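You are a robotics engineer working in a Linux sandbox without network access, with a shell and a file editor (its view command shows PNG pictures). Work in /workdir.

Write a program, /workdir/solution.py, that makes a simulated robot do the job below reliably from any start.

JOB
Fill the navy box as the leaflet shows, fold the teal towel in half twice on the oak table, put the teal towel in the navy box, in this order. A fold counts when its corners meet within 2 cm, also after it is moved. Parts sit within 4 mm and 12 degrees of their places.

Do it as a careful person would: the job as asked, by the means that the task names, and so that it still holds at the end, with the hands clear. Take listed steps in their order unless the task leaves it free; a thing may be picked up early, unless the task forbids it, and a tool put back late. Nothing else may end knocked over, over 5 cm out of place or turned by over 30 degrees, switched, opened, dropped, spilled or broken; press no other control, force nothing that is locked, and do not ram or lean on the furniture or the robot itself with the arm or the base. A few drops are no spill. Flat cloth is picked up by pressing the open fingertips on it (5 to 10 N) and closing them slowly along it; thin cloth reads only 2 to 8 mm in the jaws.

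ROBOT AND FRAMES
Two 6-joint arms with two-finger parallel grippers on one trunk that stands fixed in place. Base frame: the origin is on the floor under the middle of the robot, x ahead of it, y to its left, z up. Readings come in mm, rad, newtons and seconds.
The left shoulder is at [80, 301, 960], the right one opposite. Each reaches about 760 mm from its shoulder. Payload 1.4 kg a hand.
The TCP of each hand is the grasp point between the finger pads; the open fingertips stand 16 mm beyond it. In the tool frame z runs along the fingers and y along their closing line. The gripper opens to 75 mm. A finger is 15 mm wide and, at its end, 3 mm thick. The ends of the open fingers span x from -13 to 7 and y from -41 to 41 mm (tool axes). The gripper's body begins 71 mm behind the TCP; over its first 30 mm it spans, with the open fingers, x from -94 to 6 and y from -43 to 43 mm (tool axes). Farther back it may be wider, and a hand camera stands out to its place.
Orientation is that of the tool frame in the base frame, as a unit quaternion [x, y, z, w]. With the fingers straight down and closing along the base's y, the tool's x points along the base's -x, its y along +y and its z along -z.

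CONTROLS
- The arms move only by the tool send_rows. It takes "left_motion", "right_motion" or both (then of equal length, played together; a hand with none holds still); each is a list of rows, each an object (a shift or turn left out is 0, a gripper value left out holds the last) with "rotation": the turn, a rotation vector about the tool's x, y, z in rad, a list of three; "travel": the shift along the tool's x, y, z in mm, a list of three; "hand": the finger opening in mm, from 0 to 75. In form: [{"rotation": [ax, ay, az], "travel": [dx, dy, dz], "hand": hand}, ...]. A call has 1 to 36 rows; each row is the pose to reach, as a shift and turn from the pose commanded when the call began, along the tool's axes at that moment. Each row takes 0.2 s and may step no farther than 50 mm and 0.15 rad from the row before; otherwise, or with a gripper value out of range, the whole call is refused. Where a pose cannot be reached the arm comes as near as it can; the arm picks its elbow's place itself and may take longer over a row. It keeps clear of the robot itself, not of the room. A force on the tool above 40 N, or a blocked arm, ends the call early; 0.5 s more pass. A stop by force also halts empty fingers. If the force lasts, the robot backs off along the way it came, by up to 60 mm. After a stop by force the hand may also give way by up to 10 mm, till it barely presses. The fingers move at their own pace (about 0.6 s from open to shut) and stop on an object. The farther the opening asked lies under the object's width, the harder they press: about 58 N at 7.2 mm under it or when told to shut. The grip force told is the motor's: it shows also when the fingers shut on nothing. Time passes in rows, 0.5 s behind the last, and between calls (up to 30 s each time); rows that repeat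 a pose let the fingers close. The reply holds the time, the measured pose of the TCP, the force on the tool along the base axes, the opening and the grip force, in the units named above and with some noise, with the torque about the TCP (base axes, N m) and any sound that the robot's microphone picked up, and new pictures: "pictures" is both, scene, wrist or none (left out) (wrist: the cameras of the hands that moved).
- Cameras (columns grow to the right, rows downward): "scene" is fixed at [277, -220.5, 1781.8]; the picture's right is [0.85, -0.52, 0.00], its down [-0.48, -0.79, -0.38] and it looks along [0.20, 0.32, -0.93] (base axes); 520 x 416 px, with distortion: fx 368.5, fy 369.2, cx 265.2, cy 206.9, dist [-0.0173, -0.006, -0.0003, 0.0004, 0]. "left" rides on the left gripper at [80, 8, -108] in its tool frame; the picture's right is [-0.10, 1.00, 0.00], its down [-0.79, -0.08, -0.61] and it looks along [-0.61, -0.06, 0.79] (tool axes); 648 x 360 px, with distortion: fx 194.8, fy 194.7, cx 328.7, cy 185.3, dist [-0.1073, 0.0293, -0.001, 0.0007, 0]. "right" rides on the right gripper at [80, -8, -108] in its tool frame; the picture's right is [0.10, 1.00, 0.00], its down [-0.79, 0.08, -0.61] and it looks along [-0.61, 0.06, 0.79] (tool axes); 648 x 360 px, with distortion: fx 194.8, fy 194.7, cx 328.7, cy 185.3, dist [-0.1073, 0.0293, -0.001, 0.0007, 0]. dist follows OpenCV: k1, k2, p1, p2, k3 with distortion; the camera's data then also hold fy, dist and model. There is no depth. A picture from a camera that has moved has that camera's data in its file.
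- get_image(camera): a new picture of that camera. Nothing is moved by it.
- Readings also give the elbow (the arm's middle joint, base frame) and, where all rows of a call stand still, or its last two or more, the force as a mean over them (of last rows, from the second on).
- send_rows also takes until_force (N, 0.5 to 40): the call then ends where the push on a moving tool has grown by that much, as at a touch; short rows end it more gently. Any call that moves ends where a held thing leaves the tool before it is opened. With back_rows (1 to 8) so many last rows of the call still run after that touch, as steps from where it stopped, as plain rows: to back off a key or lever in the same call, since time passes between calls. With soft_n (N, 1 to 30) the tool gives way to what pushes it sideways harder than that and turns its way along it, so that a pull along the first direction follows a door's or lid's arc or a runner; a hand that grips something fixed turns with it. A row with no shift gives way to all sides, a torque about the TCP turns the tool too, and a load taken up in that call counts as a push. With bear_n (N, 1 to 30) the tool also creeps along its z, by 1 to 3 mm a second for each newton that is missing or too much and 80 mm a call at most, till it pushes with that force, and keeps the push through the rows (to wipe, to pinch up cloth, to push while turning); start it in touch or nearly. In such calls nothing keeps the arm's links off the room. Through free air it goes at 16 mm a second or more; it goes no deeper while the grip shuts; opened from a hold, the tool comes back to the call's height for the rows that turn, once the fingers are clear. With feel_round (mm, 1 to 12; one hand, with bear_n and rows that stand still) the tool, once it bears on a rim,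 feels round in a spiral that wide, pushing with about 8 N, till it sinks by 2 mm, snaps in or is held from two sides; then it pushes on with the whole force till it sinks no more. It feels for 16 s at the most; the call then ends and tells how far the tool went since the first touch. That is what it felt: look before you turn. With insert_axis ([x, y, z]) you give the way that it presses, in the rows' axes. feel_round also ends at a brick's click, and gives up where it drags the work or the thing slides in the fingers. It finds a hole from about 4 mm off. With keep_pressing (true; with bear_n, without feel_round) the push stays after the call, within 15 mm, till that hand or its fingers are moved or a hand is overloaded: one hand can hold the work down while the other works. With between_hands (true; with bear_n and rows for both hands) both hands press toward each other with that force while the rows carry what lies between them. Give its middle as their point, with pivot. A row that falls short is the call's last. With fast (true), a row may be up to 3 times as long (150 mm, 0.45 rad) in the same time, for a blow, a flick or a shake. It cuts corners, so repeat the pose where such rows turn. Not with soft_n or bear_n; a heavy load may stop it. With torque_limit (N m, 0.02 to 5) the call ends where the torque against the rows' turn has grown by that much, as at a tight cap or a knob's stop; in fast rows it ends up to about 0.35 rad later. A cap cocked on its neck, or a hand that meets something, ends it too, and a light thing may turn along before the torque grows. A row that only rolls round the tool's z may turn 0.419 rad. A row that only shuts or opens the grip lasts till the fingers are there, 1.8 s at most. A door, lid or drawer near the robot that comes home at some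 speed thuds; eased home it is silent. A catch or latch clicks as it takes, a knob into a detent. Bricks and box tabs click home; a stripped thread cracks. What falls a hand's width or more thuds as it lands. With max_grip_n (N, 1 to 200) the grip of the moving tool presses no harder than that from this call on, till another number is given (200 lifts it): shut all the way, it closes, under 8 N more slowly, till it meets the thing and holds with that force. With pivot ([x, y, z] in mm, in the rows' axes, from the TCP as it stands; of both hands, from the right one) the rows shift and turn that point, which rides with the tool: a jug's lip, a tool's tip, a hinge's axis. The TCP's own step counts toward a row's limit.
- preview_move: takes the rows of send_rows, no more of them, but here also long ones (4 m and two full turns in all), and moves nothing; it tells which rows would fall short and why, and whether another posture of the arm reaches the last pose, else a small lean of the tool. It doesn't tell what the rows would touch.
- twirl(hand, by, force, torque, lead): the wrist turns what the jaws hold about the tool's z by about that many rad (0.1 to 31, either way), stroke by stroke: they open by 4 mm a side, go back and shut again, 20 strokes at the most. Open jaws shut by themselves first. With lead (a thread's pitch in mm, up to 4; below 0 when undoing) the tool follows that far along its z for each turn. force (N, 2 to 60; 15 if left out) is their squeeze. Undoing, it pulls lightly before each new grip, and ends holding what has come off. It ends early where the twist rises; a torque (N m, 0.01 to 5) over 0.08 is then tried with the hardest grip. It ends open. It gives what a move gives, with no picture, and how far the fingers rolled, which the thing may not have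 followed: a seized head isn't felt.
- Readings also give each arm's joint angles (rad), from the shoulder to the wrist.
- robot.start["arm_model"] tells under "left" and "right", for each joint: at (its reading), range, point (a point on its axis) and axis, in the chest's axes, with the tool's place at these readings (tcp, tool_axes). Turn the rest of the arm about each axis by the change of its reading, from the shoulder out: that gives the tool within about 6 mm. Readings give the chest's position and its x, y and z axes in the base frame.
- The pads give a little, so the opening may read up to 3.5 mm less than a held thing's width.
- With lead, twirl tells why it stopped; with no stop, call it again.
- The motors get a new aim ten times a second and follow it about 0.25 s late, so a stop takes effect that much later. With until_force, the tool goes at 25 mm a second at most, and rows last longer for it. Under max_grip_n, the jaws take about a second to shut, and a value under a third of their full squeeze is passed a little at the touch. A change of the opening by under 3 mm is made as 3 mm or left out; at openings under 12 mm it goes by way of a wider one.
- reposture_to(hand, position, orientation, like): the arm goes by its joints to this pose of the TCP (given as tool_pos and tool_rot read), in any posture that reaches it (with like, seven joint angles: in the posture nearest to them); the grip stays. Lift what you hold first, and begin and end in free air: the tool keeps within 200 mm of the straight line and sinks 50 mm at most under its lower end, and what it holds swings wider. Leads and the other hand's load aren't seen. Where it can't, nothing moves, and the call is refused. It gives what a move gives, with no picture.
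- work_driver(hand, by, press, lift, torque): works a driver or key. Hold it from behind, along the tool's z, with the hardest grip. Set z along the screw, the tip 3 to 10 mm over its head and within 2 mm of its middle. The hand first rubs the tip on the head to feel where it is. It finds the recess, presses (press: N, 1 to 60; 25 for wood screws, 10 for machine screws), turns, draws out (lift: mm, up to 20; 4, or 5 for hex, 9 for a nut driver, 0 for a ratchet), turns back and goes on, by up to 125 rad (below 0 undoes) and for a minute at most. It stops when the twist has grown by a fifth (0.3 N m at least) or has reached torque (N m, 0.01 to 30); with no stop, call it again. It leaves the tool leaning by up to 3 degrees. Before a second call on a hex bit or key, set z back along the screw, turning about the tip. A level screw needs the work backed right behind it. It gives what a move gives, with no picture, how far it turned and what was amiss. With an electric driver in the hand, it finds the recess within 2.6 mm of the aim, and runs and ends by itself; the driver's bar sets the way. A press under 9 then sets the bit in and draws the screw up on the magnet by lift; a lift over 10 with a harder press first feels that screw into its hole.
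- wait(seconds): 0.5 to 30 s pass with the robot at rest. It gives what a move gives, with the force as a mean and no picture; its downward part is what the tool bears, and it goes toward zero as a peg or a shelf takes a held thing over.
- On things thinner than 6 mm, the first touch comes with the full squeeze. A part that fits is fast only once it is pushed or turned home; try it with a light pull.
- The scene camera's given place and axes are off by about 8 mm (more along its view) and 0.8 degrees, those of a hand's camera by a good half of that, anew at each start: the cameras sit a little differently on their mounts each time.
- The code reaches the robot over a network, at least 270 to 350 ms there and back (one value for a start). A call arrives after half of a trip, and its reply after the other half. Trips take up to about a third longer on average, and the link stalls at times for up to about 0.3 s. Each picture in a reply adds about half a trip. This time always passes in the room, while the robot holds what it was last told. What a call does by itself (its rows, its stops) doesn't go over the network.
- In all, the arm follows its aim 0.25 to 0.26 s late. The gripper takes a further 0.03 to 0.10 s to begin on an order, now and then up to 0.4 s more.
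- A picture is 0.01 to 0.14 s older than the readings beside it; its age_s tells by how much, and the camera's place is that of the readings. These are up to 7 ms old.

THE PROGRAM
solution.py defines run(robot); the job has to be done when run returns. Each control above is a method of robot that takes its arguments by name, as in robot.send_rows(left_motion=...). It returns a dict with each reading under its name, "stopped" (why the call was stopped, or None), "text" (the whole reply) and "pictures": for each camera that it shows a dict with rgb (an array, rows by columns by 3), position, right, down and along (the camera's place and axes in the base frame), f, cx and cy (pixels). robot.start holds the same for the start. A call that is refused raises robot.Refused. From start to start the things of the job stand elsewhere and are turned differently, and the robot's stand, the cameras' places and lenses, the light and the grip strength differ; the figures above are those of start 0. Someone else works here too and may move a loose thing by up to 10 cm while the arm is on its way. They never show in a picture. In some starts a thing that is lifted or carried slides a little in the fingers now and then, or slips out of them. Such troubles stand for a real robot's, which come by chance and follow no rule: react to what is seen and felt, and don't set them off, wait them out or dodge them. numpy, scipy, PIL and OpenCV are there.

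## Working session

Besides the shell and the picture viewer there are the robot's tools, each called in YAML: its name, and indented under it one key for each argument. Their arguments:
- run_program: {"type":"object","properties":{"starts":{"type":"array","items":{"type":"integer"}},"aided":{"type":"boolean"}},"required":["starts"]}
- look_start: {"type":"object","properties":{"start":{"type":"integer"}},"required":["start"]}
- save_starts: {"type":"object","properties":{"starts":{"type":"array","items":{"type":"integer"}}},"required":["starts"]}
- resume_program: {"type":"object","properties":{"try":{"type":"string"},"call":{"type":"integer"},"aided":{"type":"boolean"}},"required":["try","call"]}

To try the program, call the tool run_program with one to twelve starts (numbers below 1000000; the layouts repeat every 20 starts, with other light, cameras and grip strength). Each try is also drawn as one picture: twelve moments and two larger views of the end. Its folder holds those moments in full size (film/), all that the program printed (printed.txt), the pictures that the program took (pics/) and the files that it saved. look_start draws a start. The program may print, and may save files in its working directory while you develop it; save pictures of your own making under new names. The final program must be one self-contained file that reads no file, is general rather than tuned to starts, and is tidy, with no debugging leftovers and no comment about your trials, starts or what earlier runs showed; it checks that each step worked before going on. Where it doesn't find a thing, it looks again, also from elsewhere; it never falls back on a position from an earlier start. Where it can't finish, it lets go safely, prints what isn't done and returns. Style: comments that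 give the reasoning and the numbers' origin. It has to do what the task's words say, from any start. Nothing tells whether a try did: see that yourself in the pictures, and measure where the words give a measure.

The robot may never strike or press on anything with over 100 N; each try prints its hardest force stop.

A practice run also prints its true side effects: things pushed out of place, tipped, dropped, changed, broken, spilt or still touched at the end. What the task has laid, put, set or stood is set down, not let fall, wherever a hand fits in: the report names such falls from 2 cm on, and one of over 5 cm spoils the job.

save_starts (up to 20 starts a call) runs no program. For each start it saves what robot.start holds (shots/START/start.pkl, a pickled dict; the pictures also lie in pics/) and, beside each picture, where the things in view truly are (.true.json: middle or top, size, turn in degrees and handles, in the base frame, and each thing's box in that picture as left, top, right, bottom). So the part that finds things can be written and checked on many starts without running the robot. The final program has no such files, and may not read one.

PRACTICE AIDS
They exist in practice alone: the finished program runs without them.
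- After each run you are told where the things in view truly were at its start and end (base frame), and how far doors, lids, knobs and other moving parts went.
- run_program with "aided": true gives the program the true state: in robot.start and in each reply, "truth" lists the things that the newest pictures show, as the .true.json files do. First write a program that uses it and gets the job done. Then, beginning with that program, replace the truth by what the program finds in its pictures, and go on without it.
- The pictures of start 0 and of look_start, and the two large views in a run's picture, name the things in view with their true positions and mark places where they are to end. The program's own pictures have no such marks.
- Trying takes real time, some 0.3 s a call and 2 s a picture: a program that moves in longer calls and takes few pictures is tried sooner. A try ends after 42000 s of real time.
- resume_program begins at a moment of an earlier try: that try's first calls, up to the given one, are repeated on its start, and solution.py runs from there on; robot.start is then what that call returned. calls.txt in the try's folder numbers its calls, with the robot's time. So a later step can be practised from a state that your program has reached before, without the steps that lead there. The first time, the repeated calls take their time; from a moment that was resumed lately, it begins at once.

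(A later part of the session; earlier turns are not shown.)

```bash
cd /workdir && ls && wc -l src/* && cat src/75_cloth.py src/80_towel.py src/90_run.py
```

```text
dev
exp
pics
runs
shots
solution.py
src
start0
view
   13 src/00_head.py
  160 src/10_geometry.py
  243 src/20_view.py
   78 src/25_things.py
  203 src/30_survey.py
  114 src/35_find.py
  236 src/40_rig.py
  214 src/50_bench.py
  146 src/60_balls.py
  231 src/65_parts.py
  133 src/70_block.py
  140 src/75_cloth.py
  150 src/80_towel.py
   22 src/90_run.py
 2083 total


# ---------------------------------------------------------------- seeing and holding cloth

def rim_of_cloth(inner, outer):
    """Green less 0.9 of red is zero on wood, lit or shaded, so shadows make no edge."""
    step = (inner - outer) @ [-0.9, 1.0, 0.0]
    return step * 2, is_teal(inner) & ~is_teal(outer) & ~is_pale(outer) & (step > 10)


def cloth_corner(view, frame, corner, reach):
    """A corner of the towel's outline, or None. It is sought within reach of `corner`, which is
    given in a frame that has the towel round its origin."""
    signs = np.sign(corner[:2])

    def draw(values):
        """The two edges up to 7 cm from the corner; values are its shift and their turns."""
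        tip = corner + [values[0], values[1], 0]
        edges = []
        for axis, angle in enumerate(values[2:]):
            along, out = (about_z(angle)[:, k] * signs[k] for k in (axis, 1 - axis))
            edges.append(Outline.line(tip - along * 6, tip - along * 70, 24, out))
        return Outline.joined(edges).placed(frame).drawn(view)

    pixels = reach * view.scale(frame @ corner)
    fit = fit_edges(view, draw, [reach, reach, 0.08, 0.08], rim_of_cloth, (pixels, pixels / 2, 4, 2))
    if fit.used.reshape(2, -1).sum(1).min() < 5:
        return None
    return frame @ (corner + [fit.values[0], fit.values[1], 0])


def between(left, right):
    """The level pose midway between two points, with its y toward the left one."""
    return Pose((left + right) / 2, about_z(math.atan2(right[0] - left[0], left[1] - right[1])))


def through(poses):
    """A path through these poses."""
    def path(share):
        k = min(int(share * (len(poses) - 1)), len(poses) - 2)
        return poses[k].blend(poses[k + 1], share * (len(poses) - 1) - k)
    return path


class Pinch:
    """One hand's hold on an edge of the towel. The inner finger presses on the cloth and stands
    still, so that the rest lies as it lay, while the outer one sweeps the edge up to it.
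    The hand is placed by a spot: a level pose at the inner fingertip, facing as the camera does."""

    # By the number of layers: the opening, how far in the inner finger stands, the push (N) and
    # the steepest tilt. The hand tilts so that the outer finger is on the table, below them all.
    WAYS = {1: (40.0, 36.0, 7.0, 0.07), 2: (48.0, 40.0, 9.0, 0.38), 4: (52.0, 42.0, 10.0, 0.52)}
    STIFFNESS = 0.7  # N for each mm that the aim lies beyond a touch

    def __init__(self, arm, inward, layers):
        self.arm, self.inward = arm, inward  # inward: 1 or -1, along the spot's y
        self.lean = self.heading = 0.0
        self.opening, self.bite, self.push, self.steepest = self.WAYS[layers]
        self.step = max(1.0, layers * LAYER / 2)  # a finger squeezes the layers to half their height
        self.level = TABLE_Z + max(4.0, self.step + 1)
        self.width = 2.0 * layers

    def finger(self, opening):
        """The inner fingertip's lowest corner, in the tool's frame."""
        return np.array([6.0 if self.lean > 0.05 else -4.0, self.inward * opening / 2, 16.0])

    @property
    def tip(self):
        return self.arm.pose @ self.finger(self.width)

    def pose(self, spot, tilt=0.0, opening=None):
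        R = spot.R @ about_z(self.heading) @ about_x(self.inward * tilt) @ hand_axes(0, self.lean)
        return holding(spot.p, R, self.finger(opening or self.width))

    def astride(self, spot, opening):
        return self.pose(spot, min(math.asin(min(self.step / opening, 1)), self.steepest), opening)

    def reaches(self, spot):
        """Choose a lean and heading with which the arm gets to a spot; tells whether there are any."""
        ways = itertools.product(np.arange(-0.6, 0.7, 0.05), (0.0, 0.2, -0.2, 0.4, -0.4))
        for self.lean, self.heading in sorted(ways, key=lambda way: abs(way[0] - 0.2) + 4 * abs(way[1])):
            poses = self.astride(spot, self.opening), self.astride(spot, 6), self.pose(spot.raised(50))
            if min(map(self.arm.slack, poses)) > REACH_MARGIN:
                return True
        return False

    def hover(self, spot):
        if not self.reaches(spot):
            raise Trouble("the towel lies out of reach")
        self.arm.travel(self.arm.eased(self.astride(spot, self.opening).raised(70)), self.opening)
        return self.arm.look()

    def held(self):
        return 1.4 < self.arm.opening < self.width + 8

    def take(self, spot):
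        """Come down on the spot, press and close. Tells whether the cloth is in the jaws."""
        arm, start = self.arm, self.astride(spot, self.opening)
        arm.move(start.raised(42), 20)
        arm.settle(start.raised(42), 1.5, 9)
        arm.move(start.raised(-3), 10)
        for _ in range(2):
            if arm.force[2] < self.push - 1.2:
                arm.droop[5] -= (self.push - arm.force[2]) / self.STIFFNESS
                arm.play([arm.wanted] * 2)
        # Fingers that have stopped high stand on something else, and must not close.
        if arm.pose.p[2] < start.p[2] + 9:
            droop = arm.droop
            # The robot stops if the cloth slips a little as it bunches up; then go on closing.
            for _ in range(3):
                openings = list(np.arange(arm.opening - 4, 3, -4)) + [0, 0]
                arm.droop = droop
                if arm.play([arm.row(self.astride(spot, max(opening, 6)).raised(-3)) for opening in openings],
                            openings, max_grip_n=200):
                    break
        arm.droop = np.zeros(6)
        return self.held()

    def rows(self, spots, tilts=0.0):
        arm = self.arm
        return [arm.row(arm.eased(self.pose(spot, tilt), self.finger(self.width), 0.02))
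                for spot, tilt in zip(spots, np.broadcast_to(tilts, len(spots)))]

    def follow(self, points, speed):
        """Carry the cloth through pairs of a spot and a tilt."""
        way = paced(through([spot @ Pose(R=about_x(tilt)) for spot, tilt in points]), speed)
        tilts = [math.asin(pose.R[2, 1]) for pose in way]
        return self.arm.play(self.rows([pose @ Pose(R=about_x(-tilt)) for pose, tilt in zip(way, tilts)], tilts), 0)

    def release(self, by, side=1):
        """A track that opens the jaws by moving one finger alone: the outer, or the inner (-1)."""
        arm = self.arm
        start, widths = arm.rig.survey.tool(arm.side, arm.wanted), np.arange(1, 5) * by / 4
        away = unit(start.R[:, 1] * [1, 1, 0]) * -self.inward * side
        return [arm.row(start.shifted(away * width / 2)) for width in widths], list(widths + self.width)

    def rise(self):
        """A track that lifts the open fingers clear."""
        arm = self.arm
        return arm.line(arm.wanted, arm.row(arm.eased(arm.pose.raised(80))), 15), None


# ---------------------------------------------------------------- folding the towel

class Folder:
    """Folds the towel and lays it in the bay. Its frames have x away from the robot."""

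    HEM = 12.0  # how far from the near edge a corner is pinched
    SHEAR = 4.0
    STRETCH = 12.0
    SHORT = 4.0

    def __init__(self, bench):
        self.bench, self.rig = bench, bench.rig
        self.frame = bench.towel

    def bed(self):
        """Where the once folded towel's near edge is to lie: square to the box, midway between
        box and block, and no nearer than the box's wall, which is sure to be on the table."""
        bench = self.bench
        corners = bench.box.inv() @ (bench.block @ (BLOCK_SIZE * [[0.5, -0.5, 0], [-0.5, -0.5, 0]]))
        x, y, _ = bench.box @ [-BOX_SIZE[0] / 2, (BOX_SIZE[1] / 2 + corners[:, 1].min()) / 2, 0]
        return Pose([max(x, 285), y + 10, TABLE_Z], about_z(bench.box.yaw))

    def take_corners(self, pinches):
        bench = self.bench
        for pinch in pinches:
            corner = np.r_[TOWEL_SIZE * [-0.5, -0.5 * pinch.inward], LAYER / 2]
            inset = np.array([self.HEM, pinch.inward * pinch.bite, 0])
            spot = Pose(bench.towel @ (corner + inset), bench.towel.R).at_height(pinch.level)
            view = pinch.hover(spot)
            seen = cloth_corner(view, bench.towel, corner, 30)
            say('corner', seen, tc())
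            spot = Pose(pinch.arm.needs(view, seen) + spot.R @ inset, spot.R).at_height(pinch.level)
            ok = pinch.take(spot)
            say('take', ok, pinch.arm.opening, round(pinch.lean, 2), pinch.arm.force, pinch.tip - spot.p)

    def together(self, pinches, span, middles, speed):
        """Move both hands as one, `span` apart, their middle going through these poses."""
        way = paced(through(middles), speed)
        return self.rig.play({pinch.arm: (pinch.rows([middle @ Pose([0, -pinch.inward * span / 2, 0])
                                                      for middle in way]), 0) for pinch in pinches})

    def foot(self, pinches, guess, reach):
        """The frame of the hanging towel's lower edge, as it lies on the table. Each hand's camera
        sights the corner on its side; for one that it misses, the guess stands."""
        frame, ends = (guess @ Pose([70, 0, 0])).at_height(TABLE_Z), []
        for pinch in pinches:
            view, corner = pinch.arm.look(), np.array([-70, -pinch.inward * TOWEL_SIZE[1] / 2, LAYER / 2])
            seen = cloth_corner(view, frame, corner, reach)
            ends.append(frame @ corner if seen is None else pinch.arm.needs(view, seen))
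            say('foot', None if seen is None else guess.inv() @ seen)
        say('true', tc(guess))
        return between(*ends).at_height(guess.p[2])

    def first_fold(self):
        pinches = [Pinch(self.rig.left, -1, 1), Pinch(self.rig.right, 1, 1)]
        self.take_corners(pinches)
        bed = self.bed().at_height(pinches[0].level)
        start = between(*(pinch.tip for pinch in pinches)).at_height(bed.p[2])
        span = norm(pinches[0].tip - pinches[1].tip)
        self.together(pinches, span, [start, start.raised(30)], 15)
        span += self.STRETCH

        def way(frame, *points):
            return [frame @ Pose([x, 0, z]) for x, z in points]

        self.together(pinches, span, way(start, (0, 30), (40, 120), (90, 200), (70, 262), (40, 285))
                      + way(bed, (-45, 285)), 28)
        self.rig.robot.wait(seconds=1.5)
        last = way(bed, (-45, 285), (-45, 245), (-10, 222), (45, 195), (110, 145))
        self.together(pinches, span, last, 14)
        foot = self.foot(pinches, bed @ Pose([50, -10, 0]), 60)
        last = last[-1:] + way(foot, (108, 125), (88, 115), (52, 85))
        self.together(pinches, span, last, 14)
        foot = self.foot(pinches, foot, 30)
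        goal = foot @ Pose([self.HEM, -self.SHEAR, 0])
        self.together(pinches, span, last[-1:] + way(goal, (12, 50), (0, 18), (0, 12)), 8)
        checkpoint('f1held', (self, pinches))
        self.rig.play({pinch.arm: pinch.release(44) for pinch in pinches})
        self.rig.play({pinch.arm: pinch.rise() for pinch in pinches})
        self.frame = (foot @ Pose([70, 0, 0])).at_height(TABLE_Z)
        for pinch in pinches:
            pinch.arm.look()
        say('fold1', bed.inv() @ foot.p, round(math.degrees(foot.yaw), 1), tc(foot))

    def second_fold(self):
        """One hand takes the strip's left end and turns it over onto the right end."""
        half = TOWEL_SIZE[1] / 2
        left, right = np.array([-70, half, LAYER]), np.array([-70, -half, LAYER])
        for arm in self.rig.arms.values():
            pinch = Pinch(arm, -1, 2)
            inset = np.array([60, -pinch.bite, 0])
            start, end = ((self.frame @ Pose((left + inset) * [1, sign, 1])).at_height(pinch.level) for sign in (1, -1))
            if pinch.reaches(end) and pinch.reaches(start):
                break
        self.bench.make_way_for(arm)
        view = pinch.hover(start)
        seen = cloth_corner(view, self.frame, left, 30)
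        say('left', arm.side, self.frame.inv() @ seen)
        start = Pose(arm.needs(view, seen) + start.R @ inset, start.R).at_height(pinch.level)
        ok = pinch.take(start)
        say('take', ok, arm.opening, round(pinch.lean, 2), arm.force, pinch.tip - start.p)

        def arc(degrees, tilt):
            angle, radius = math.radians(degrees), norm(end.p - start.p) / 2
            return start.blend(end, (1 - math.cos(angle)) / 2).raised(0.9 * radius * math.sin(angle)), tilt

        last = [(start, pinch.steepest), arc(10, pinch.steepest), arc(30, 0.31), arc(55, 0.25), arc(75, 0.2),
                arc(95, 0.2), arc(115, 0.2), arc(130, 0.2)]
        pinch.follow(last, 14)
        view = arm.look()
        seen = cloth_corner(view, self.frame, right, 30)
        say('right', None if seen is None else self.frame.inv() @ seen, arm.opening, tc(self.frame))
        corner = self.frame @ right if seen is None else arm.needs(view, seen)
        end = Pose(corner + end.R @ (inset * [1, -1, 1] + [0, self.SHORT, 0]), end.R).at_height(pinch.level)
        checkpoint('f2arc', (self, pinch, start, end, last))
        pinch.follow(last[-1:] + [arc(155, 0.2), (end.raised(30), 0.2), (end.raised(16), 0.2)], 10)
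        say('at', end.inv() @ pinch.tip)
        self.rig.play({arm: pinch.release(32, -1)})
        self.rig.play({arm: pinch.rise()})
        arm.look()
        self.frame = (Pose(corner, end.R) @ Pose([70, 95, 0])).at_height(TABLE_Z)
        say('fold2', tc(self.frame @ Pose([-70, -95, 0])))

    def lay_in_box(self):
        bench = self.bench
        pinch = Pinch(bench.filler, 1, 4)
        arm, corner = pinch.arm, np.array([-70, -95, 2 * LAYER])
        inset = np.array([60, pinch.bite, 0])
        bench.make_way_for(arm)
        start = (self.frame @ Pose(corner + inset)).at_height(pinch.level)
        view = pinch.hover(start)
        seen = cloth_corner(view, self.frame, corner, 30)
        say('stack', self.frame.inv() @ seen, tc(self.frame @ Pose([-70, -95, 0])))
        start = Pose(arm.needs(view, seen) + start.R @ inset, start.R).at_height(pinch.level)
        ok = pinch.take(start)
        say('take', ok, arm.opening, round(pinch.lean, 2), arm.force, pinch.tip - start.p)
        end = (bench.box @ Pose(BAY_MIDDLE + corner + inset)).at_height(TABLE_Z + BOX_FLOOR + 8)

        def way(frame, *points):
            return [(frame @ Pose([0, y, z]), tilt) for y, z, tilt in points]

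        pinch.follow(way(start, (0, 0, 0.52), (3, 30, 0.44), (30, 110, 0.26), (50, 200, 0.17)), 14)
        pinch.follow(way(start, (50, 200, 0.17)) + way(end, (148, 200, 0.17)), 20)
        pinch.follow(way(end, (148, 200, 0.17), (138, 150, 0.17), (93, 115, 0.2), (25, 55, 0.26), (0, 22, 0.26)), 11)
        self.rig.play({arm: pinch.release(32)})
        self.rig.play({arm: pinch.rise()})
        arm.look()
        say('boxed', tc(bench.box @ Pose(BAY_MIDDLE + corner)))


# ---------------------------------------------------------------- the job

def fill_box(bench):
    balls, carrier = Balls(bench), Carrier(bench)
    if carrier.needed():
        balls.free_middle_cup()
        carrier.bring()
    for colour in BALL_CUPS:
        balls.box(colour)
    parts = Parts(bench)
    for part in PARTS:
        parts.box(part)
    carrier.put_back()


def run(robot):
    bench = Bench(robot)
    bench.look_round()
    fill_box(bench)
    bench.park()
```

```bash
cd /workdir && cat src/00_head.py src/10_geometry.py src/40_rig.py
```

```text
"""Fill the golf gift box as its leaflet shows, fold the towel twice and lay it in the box.

Lengths are in mm and angles in rad, in the robot's base frame.
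"""
import itertools
import math
from functools import partial

import cv2
import numpy as np
from scipy import ndimage
from scipy.optimize import least_squares
from scipy.spatial.transform import Rotation


# ---------------------------------------------------------------- geometry

UP = np.array([0.0, 0.0, 1.0])


def unit(v):
    return np.asarray(v, float) / max(np.linalg.norm(v), 1e-9)


def norm(v):
    return float(np.linalg.norm(v))


def turn(vector):
    """Rotation matrix of a rotation vector."""
    return cv2.Rodrigues(np.asarray(vector, float))[0]


def turn_vector(R):
    return Rotation.from_matrix(R).as_rotvec()


def about_x(a):
    c, s = math.cos(a), math.sin(a)
    return np.array([[1, 0, 0], [0, c, -s], [0, s, c]])


def about_y(a):
    c, s = math.cos(a), math.sin(a)
    return np.array([[c, 0, s], [0, 1, 0], [-s, 0, c]])


def about_z(a):
    c, s = math.cos(a), math.sin(a)
    return np.array([[c, -s, 0], [s, c, 0], [0, 0, 1]])


def wrapped(a):
    return (a + math.pi) % (2 * math.pi) - math.pi


class Pose:
    """A place and an orientation; `@` chains poses or carries points (one to a row)."""

    def __init__(self, p=(0, 0, 0), R=None):
        self.p = np.array(p, float)
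        self.R = np.eye(3) if R is None else np.array(R, float)

    def __matmul__(self, other):
        if isinstance(other, Pose):
            return Pose(self.R @ other.p + self.p, self.R @ other.R)
        return np.asarray(other, float) @ self.R.T + self.p

    def inv(self):
        return Pose(-self.R.T @ self.p, self.R.T)

    def shifted(self, by):
        return Pose(self.p + by, self.R)

    def raised(self, by):
        return self.shifted(UP * by)

    def at_height(self, z):
        return self.raised(z - self.p[2])

    def nudged(self, twist):
        """Turned about its own origin by twist[:3] and shifted by twist[3:] (outer axes)."""
        return Pose(self.p + twist[3:], turn(twist[:3]) @ self.R)

    def twist_to(self, other):
        return np.r_[turn_vector(other.R @ self.R.T), other.p - self.p]

    def blend(self, other, share):
        return self.nudged(self.twist_to(other) * share)

    @property
    def yaw(self):
        return math.atan2(self.R[1, 0], self.R[0, 0])


FINGERS_DOWN = np.diag([-1.0, 1.0, -1.0])


def hand_axes(heading, lean=0.0):
    """Tool axes with the camera looking along `heading` and the fingers leaning that way.

    The closing line stays level, so both fingertips are equally high."""
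    return about_z(heading) @ about_y(-lean) @ FINGERS_DOWN


# ---------------------------------------------------------------- kinematics

# Link lengths and joint ranges are those of robot.start["arm_model"], with the joints
# counted as yaw, shoulder, elbow, wrist pitch, wrist yaw and roll.
SHOULDER = {"left": np.array([60.0, 300.0, 960.0]), "right": np.array([60.0, -300.0, 960.0])}
UPPER_ARM = 264.0
FOREARM = math.hypot(245.0, 60.0)
FOREARM_BEND = math.atan2(60.0, 245.0)
WRIST = 74.0
WRIST_TO_TCP = np.array([44.0, 0.0, 166.3])
JOINT_LOW = np.array([-2.55, -1.53, 0.0, -1.53, -1.53, -2.05])
JOINT_HIGH = np.array([2.55, 2.05, 3.05, 1.53, 1.53, 2.05])


def forward(side, q):
    """Tool pose at these joint angles, with a point on each joint's axis and the axis."""
    R0 = about_z(q[0])
    R1 = R0 @ about_y(q[1])
    R2 = R1 @ about_y(q[2] - math.pi / 2)
    R3 = R2 @ about_y(q[3] - math.pi / 2)
    R4 = R3 @ about_x(q[4])
    R = R4 @ about_z(q[5]) @ FINGERS_DOWN
    shoulder = SHOULDER[side] + R0[:, 0] * 20
    elbow = shoulder + R1[:, 2] * UPPER_ARM
    pitch = elbow + R2 @ [245.0, 0.0, 60.0]
    wrist = pitch - R3[:, 2] * WRIST
    points = np.array([SHOULDER[side], shoulder, elbow, pitch, wrist, wrist])
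    axes = np.array([UP, R0[:, 1], R0[:, 1], R0[:, 1], R3[:, 0], R4[:, 2]])
    return Pose(wrist + R @ WRIST_TO_TCP, R), points, axes


def inverse(side, pose):
    """Joint angles for a tool pose. Out of reach, the elbow comes out bent the wrong way."""
    wrist = pose.p - pose.R @ WRIST_TO_TCP - SHOULDER[side]
    yaw = math.atan2(wrist[1], wrist[0])
    M = about_z(-yaw) @ pose.R @ FINGERS_DOWN
    pitch = math.atan2(M[0, 2], M[2, 2])
    out = math.hypot(wrist[0], wrist[1]) + WRIST * math.sin(pitch) - 20
    up = wrist[2] + WRIST * math.cos(pitch)
    cosine = (out ** 2 + up ** 2 - UPPER_ARM ** 2 - FOREARM ** 2) / (2 * UPPER_ARM * FOREARM)
    bend = math.acos(max(cosine, -1.0)) if cosine <= 1 else -math.sqrt(2 * (cosine - 1))
    shoulder = math.atan2(out, up) - math.atan2(FOREARM * math.sin(bend),
                                                UPPER_ARM + FOREARM * math.cos(bend))
    elbow = bend + FOREARM_BEND
    return np.array([yaw, shoulder, elbow, pitch + math.pi - shoulder - elbow,
                     math.asin(np.clip(-M[1, 2], -1, 1)), math.atan2(M[1, 0], M[1, 1])])


def joints_of(side, readings):
    """The robot's seven joint readings (mirrored on the left, the third unused) as used here."""
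    yaw, shoulder, _, elbow, pitch, wrist, roll = readings
    mirror = -1 if side == "left" else 1
    return np.array([mirror * yaw, shoulder, elbow, pitch, mirror * (math.pi / 2 - wrist), -mirror * roll])


def joint_slack(q):
    """How far (rad) the tightest joint is from its end; below zero the pose is out of reach.
    The elbow is to stay 5 mm short of full stretch, and there 200 mm count as a radian."""
    bend = q[2] - FOREARM_BEND
    stretch = (UPPER_ARM + FOREARM) * bend * abs(bend) / 8
    return float(min((q - JOINT_LOW).min(), (JOINT_HIGH - q).min(), (stretch - 5) / 200))


def stand_gap(side, q):
    """How much nearer (mm) the hand may come to the robot's own stand. The robot keeps the
    camera's bracket 25 cm and the fingers 20 cm ahead of its middle, less above the stand's top."""
    x, y, z = (forward(side, q)[0] @ [[25, 0, -118], [25, -45 if side == "left" else 45, -118], [0, 0, 0]]).T
    return float(np.maximum(x - [251, 251, 200] + 0.36 * np.maximum(z - 860, 0), np.abs(y) - 480).min())


# ---------------------------------------------------------------- moving the arms

ROW_SHIFT = 38.0  # mm and
ROW_TURN = 0.12   # rad to a row, which leaves room for the lead under the limits of 50 and 0.15
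MAX_ROWS = 36
WIDE_OPEN = 75.0
# Dry friction leaves a moving joint about this far behind its aim.
JOINT_LAG = np.array([0.0025, 0.0065, 0.006, 0.0035, 0.002, 0.002])
SAFE_Z = TABLE_Z + 120  # the TCP's height at which the fingers clear the tees by 2 cm
REACH_MARGIN = 0.06     # rad to spare in every joint


class Trouble(Exception):
    """A step that could not be done; the text says which."""


def paced(path, speed):
    """Poses, a row apart, along path(share). The pace builds up and dies down over two rows,
    as the soft joints would swing after a sudden start."""
    shares = np.linspace(0, 1, 41)
    poses = [path(share) for share in shares]
    steps = np.array([a.twist_to(b) for a, b in zip(poses, poses[1:])])
    cost = np.r_[0, np.cumsum(np.maximum(np.linalg.norm(steps[:, :3], axis=1) / ROW_TURN,
                                         np.linalg.norm(steps[:, 3:], axis=1) / speed) + 1e-9)]
    pace = np.ones(math.ceil(cost[-1]) + (cost[-1] > 1))
    if len(pace) > 2:
        pace[[0, -1]] = 0.5
    return [path(share) for share in np.interp(np.cumsum(pace) / pace.sum() * cost[-1], cost, shares)]


def holding(point, R, at):
    """The tool pose with axes R that brings its own point `at` to a point."""
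    return Pose(point - R @ at, R)


class Arm:
    """One arm. Its methods take true poses; a row is what the joints should then read."""

    def __init__(self, rig, side):
        self.rig, self.side = rig, side
        self.halted()
        self.adrift = False

    def halted(self):
        """A stop has set the aim to about where the arm is."""
        self.aim = forward(self.side, self.joints)[0]
        self.wanted, self.lead = self.joints, np.zeros(6)
        self.droop = np.zeros(6)  # the twist by which the aim must lie off to bear a load
        self.adrift = True

    def _reading(self, name):
        return self.rig.reply[f"{self.side}_{name}"]

    @property
    def joints(self):
        return joints_of(self.side, self._reading("joint angles"))

    @property
    def pose(self):
        return self.rig.survey.tool(self.side, self.joints)

    @property
    def opening(self):
        return float(self._reading("gripper_width"))

    @property
    def force(self):
        return np.array(self.rig.reply.get(f"{self.side}_mean force", self._reading("ft_force")))

    def bearing(self, point):
        x, y, _ = point - SHOULDER[self.side]
        return math.atan2(y, x)

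    def slack(self, pose):
        q = self.rig.survey.joints_for(self.side, pose)
        return min(joint_slack(q), stand_gap(self.side, q) / 100)

    def eased(self, pose, about=FINGERTIP, margin=REACH_MARGIN):
        """The pose, leant away from or toward the arm's foot no farther than its reach needs."""
        point = pose @ about
        axis = unit(np.cross(point - SHOULDER[self.side], UP))
        tried = []
        for angle in sorted(np.arange(-30, 65) * 0.02, key=abs):
            leant = holding(point, turn(axis * angle) @ pose.R, about)
            tried.append((self.slack(leant), leant))
            if tried[-1][0] >= margin:
                break
        return max(tried, key=lambda option: option[0])[1]

    def row(self, pose):
        q = self.rig.survey.joints_for(self.side, pose)
        if joint_slack(q) < -0.02:
            raise Trouble(f"the {self.side} arm cannot reach {np.round(pose.p)}")
        return q

    def line(self, q0, q1, speed=ROW_SHIFT):
        """Rows along a straight line."""
        start, end = forward(self.side, q0)[0], forward(self.side, q1)[0]
        rows = [inverse(self.side, pose) for pose in paced(lambda share: start.blend(end, share), speed)]
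        return rows if min(map(joint_slack, rows)) > -0.022 else self.swing(q0, q1, speed)

    def swing(self, q0, q1, speed=ROW_SHIFT):
        """Rows round the arm's foot: bearing, distance, height and the wrist's joints change
        evenly. Unlike a straight line, this stays within reach and within the joints' ranges."""
        side = self.side
        p0, p1 = ((forward(side, q)[0].p - SHOULDER[side]) @ about_z(q[0]) for q in (q0, q1))

        def path(share):
            q = q0 + (q1 - q0) * share
            by_joints = forward(side, q)[0]
            even = Pose(SHOULDER[side] + about_z(q[0]) @ (p0 + (p1 - p0) * share), by_joints.R)
            return by_joints.blend(even, np.clip(joint_slack(inverse(side, even)) / 0.04 + 0.5, 0, 1))

        return [inverse(side, pose) for pose in paced(path, speed)]

    def route(self, pose, height=SAFE_Z):
        """Rows up to a height, round to above a pose and down to it."""
        now = self.rig.survey.tool(self.side, self.wanted)
        rows = [self.wanted]
        if now.p[2] < height - 5:
            rows += self.line(rows[-1], self.row(self.eased(now.at_height(height))))
        if pose.p[2] < height - 5:
            rows += self.swing(rows[-1], self.row(self.eased(pose.at_height(height))))
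            return rows[1:] + self.line(rows[-1], self.row(pose), 25)
        return rows[1:] + self.swing(rows[-1], self.row(pose))

    def aim_for(self, q):
        """The pose to ask for: each joint is led by its lag, the way it is going."""
        self.lead = np.clip(self.lead + (q - self.wanted) * 10, -JOINT_LAG, JOINT_LAG)
        self.wanted = q
        return forward(self.side, q + self.lead)[0].nudged(self.droop)

    def play(self, rows, opening=None, **options):
        return self.rig.play({self: (rows, opening)}, **options)

    def move(self, pose, speed=ROW_SHIFT, opening=None):
        return self.play(self.line(self.wanted, self.row(self.eased(pose, margin=0.0)), speed), opening)

    def travel(self, pose, opening=None, height=SAFE_Z):
        self.droop = np.zeros(6)
        whole = self.play(self.route(pose, height), opening)
        if whole and self.adrift:
            self.anchor()
        return whole

    def grip(self, opening, **options):
        """Work the fingers. The lead is taken back, or the joints would creep on toward it."""
        self.lead = np.zeros(6)
        return self.play([self.wanted], opening, **options)

    def anchor(self):
        """Rows count from the last aim, which a stop leaves unknown by some millimetres.
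        A move by the joints to where the arm already is sets it anew."""
        q = self.joints
        aim = forward(self.side, q)[0]
        try:
            self.rig.reply = self.rig.robot.reposture_to(
                hand=self.side, position=aim.p.tolist(), like=list(self._reading("joint angles")),
                orientation=Rotation.from_matrix(aim.R).as_quat().tolist())
        except self.rig.robot.Refused:
            return
        self.aim, self.wanted, self.lead, self.adrift = aim, q, np.zeros(6), False

    def settle(self, pose, within, back=0.0):
        """In free air: if the TCP has missed its place, aim off by as much. Friction holds a
        joint that is to turn back, so for fine work the hand comes down again from `back`."""
        miss = self.pose.twist_to(pose)
        if norm(miss[3:]) > within:
            self.droop = self.droop + miss
            high, low = self.row(self.eased(pose.raised(back), margin=0.0)), self.wanted
            self.play([high, high] + self.line(high, low, 5))

    def approach(self, pose, speed, within=2.0):
        """Lower the open fingers round a thing. Tells whether they got there freely: closing on
        something that they stand on would wedge them with great force."""
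        if not self.move(pose, speed) or self.force[2] > 4 and self.pose.p[2] > pose.p[2] + 3:
            return False
        if norm(self.pose.p - pose.p) < 9:
            self.settle(pose, within, 9)
        return norm(self.pose.p - pose.p) < 4.5

    def needs(self, view, seen):
        """A point or pose in a picture just taken, as this arm's readings need it."""
        return self.pose @ view.tool.inv() @ seen

    def look(self):
        return self.rig.look(self.side)


class Rig:
    """The robot, its last reply and what has been learnt about its errors."""

    def __init__(self, robot):
        self.robot = robot
        self.reply = robot.start
        self.survey = Survey()
        self.left, self.right = Arm(self, "left"), Arm(self, "right")
        self.arms = {"left": self.left, "right": self.right}

    def play(self, tracks, **options):
        """Send each arm its rows and its opening, one number or one to a row. The shorter
        track waits at its end. Tells whether all rows were run."""
        steps, last = [], {arm: arm.aim for arm in tracks}
        for k in range(max(len(rows) for rows, _ in tracks.values())):
            aims = {arm: arm.aim_for(rows[min(k, len(rows) - 1)]) for arm, (rows, _) in tracks.items()}
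            twists = [last[arm].twist_to(aims[arm]) for arm in tracks]
            pieces = 1 + int(max(max(norm(t[:3]) / 0.145, norm(t[3:]) / 48) for t in twists))
            steps += [(k, {arm: last[arm].blend(aims[arm], (n + 1) / pieces) for arm in tracks})
                      for n in range(pieces)]
            last = aims
        for first in range(0, len(steps), MAX_ROWS):
            chunk = steps[first:first + MAX_ROWS]
            motions = {}
            for arm, (_, opening) in tracks.items():
                rows = motions[f"{arm.side}_motion"] = []
                for k, aims in chunk:
                    step = arm.aim.inv() @ aims[arm]
                    rows.append({"rotation": turn_vector(step.R).tolist(), "travel": step.p.tolist()})
                    if opening is not None:
                        rows[-1]["hand"] = float(np.ravel(opening)[min(k, np.size(opening) - 1)])
                arm.aim = chunk[-1][1][arm]
            self.reply = self.robot.send_rows(**motions, **options)
            if self.reply["stopped"] or "out of reach" in self.reply["text"]:
                # A stop holds both arms where they are, also one that had no rows.
                for arm in self.arms.values() if self.reply["stopped"] else tracks:
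                    arm.halted()
                return False
        return True

    def look(self, name):
        view = View(name, self.robot.get_image(camera=name)["pictures"][name])
        if name != "scene":
            view.joints, view.opening = self.arms[name].joints, self.arms[name].opening
        return self.survey.place(view)
```

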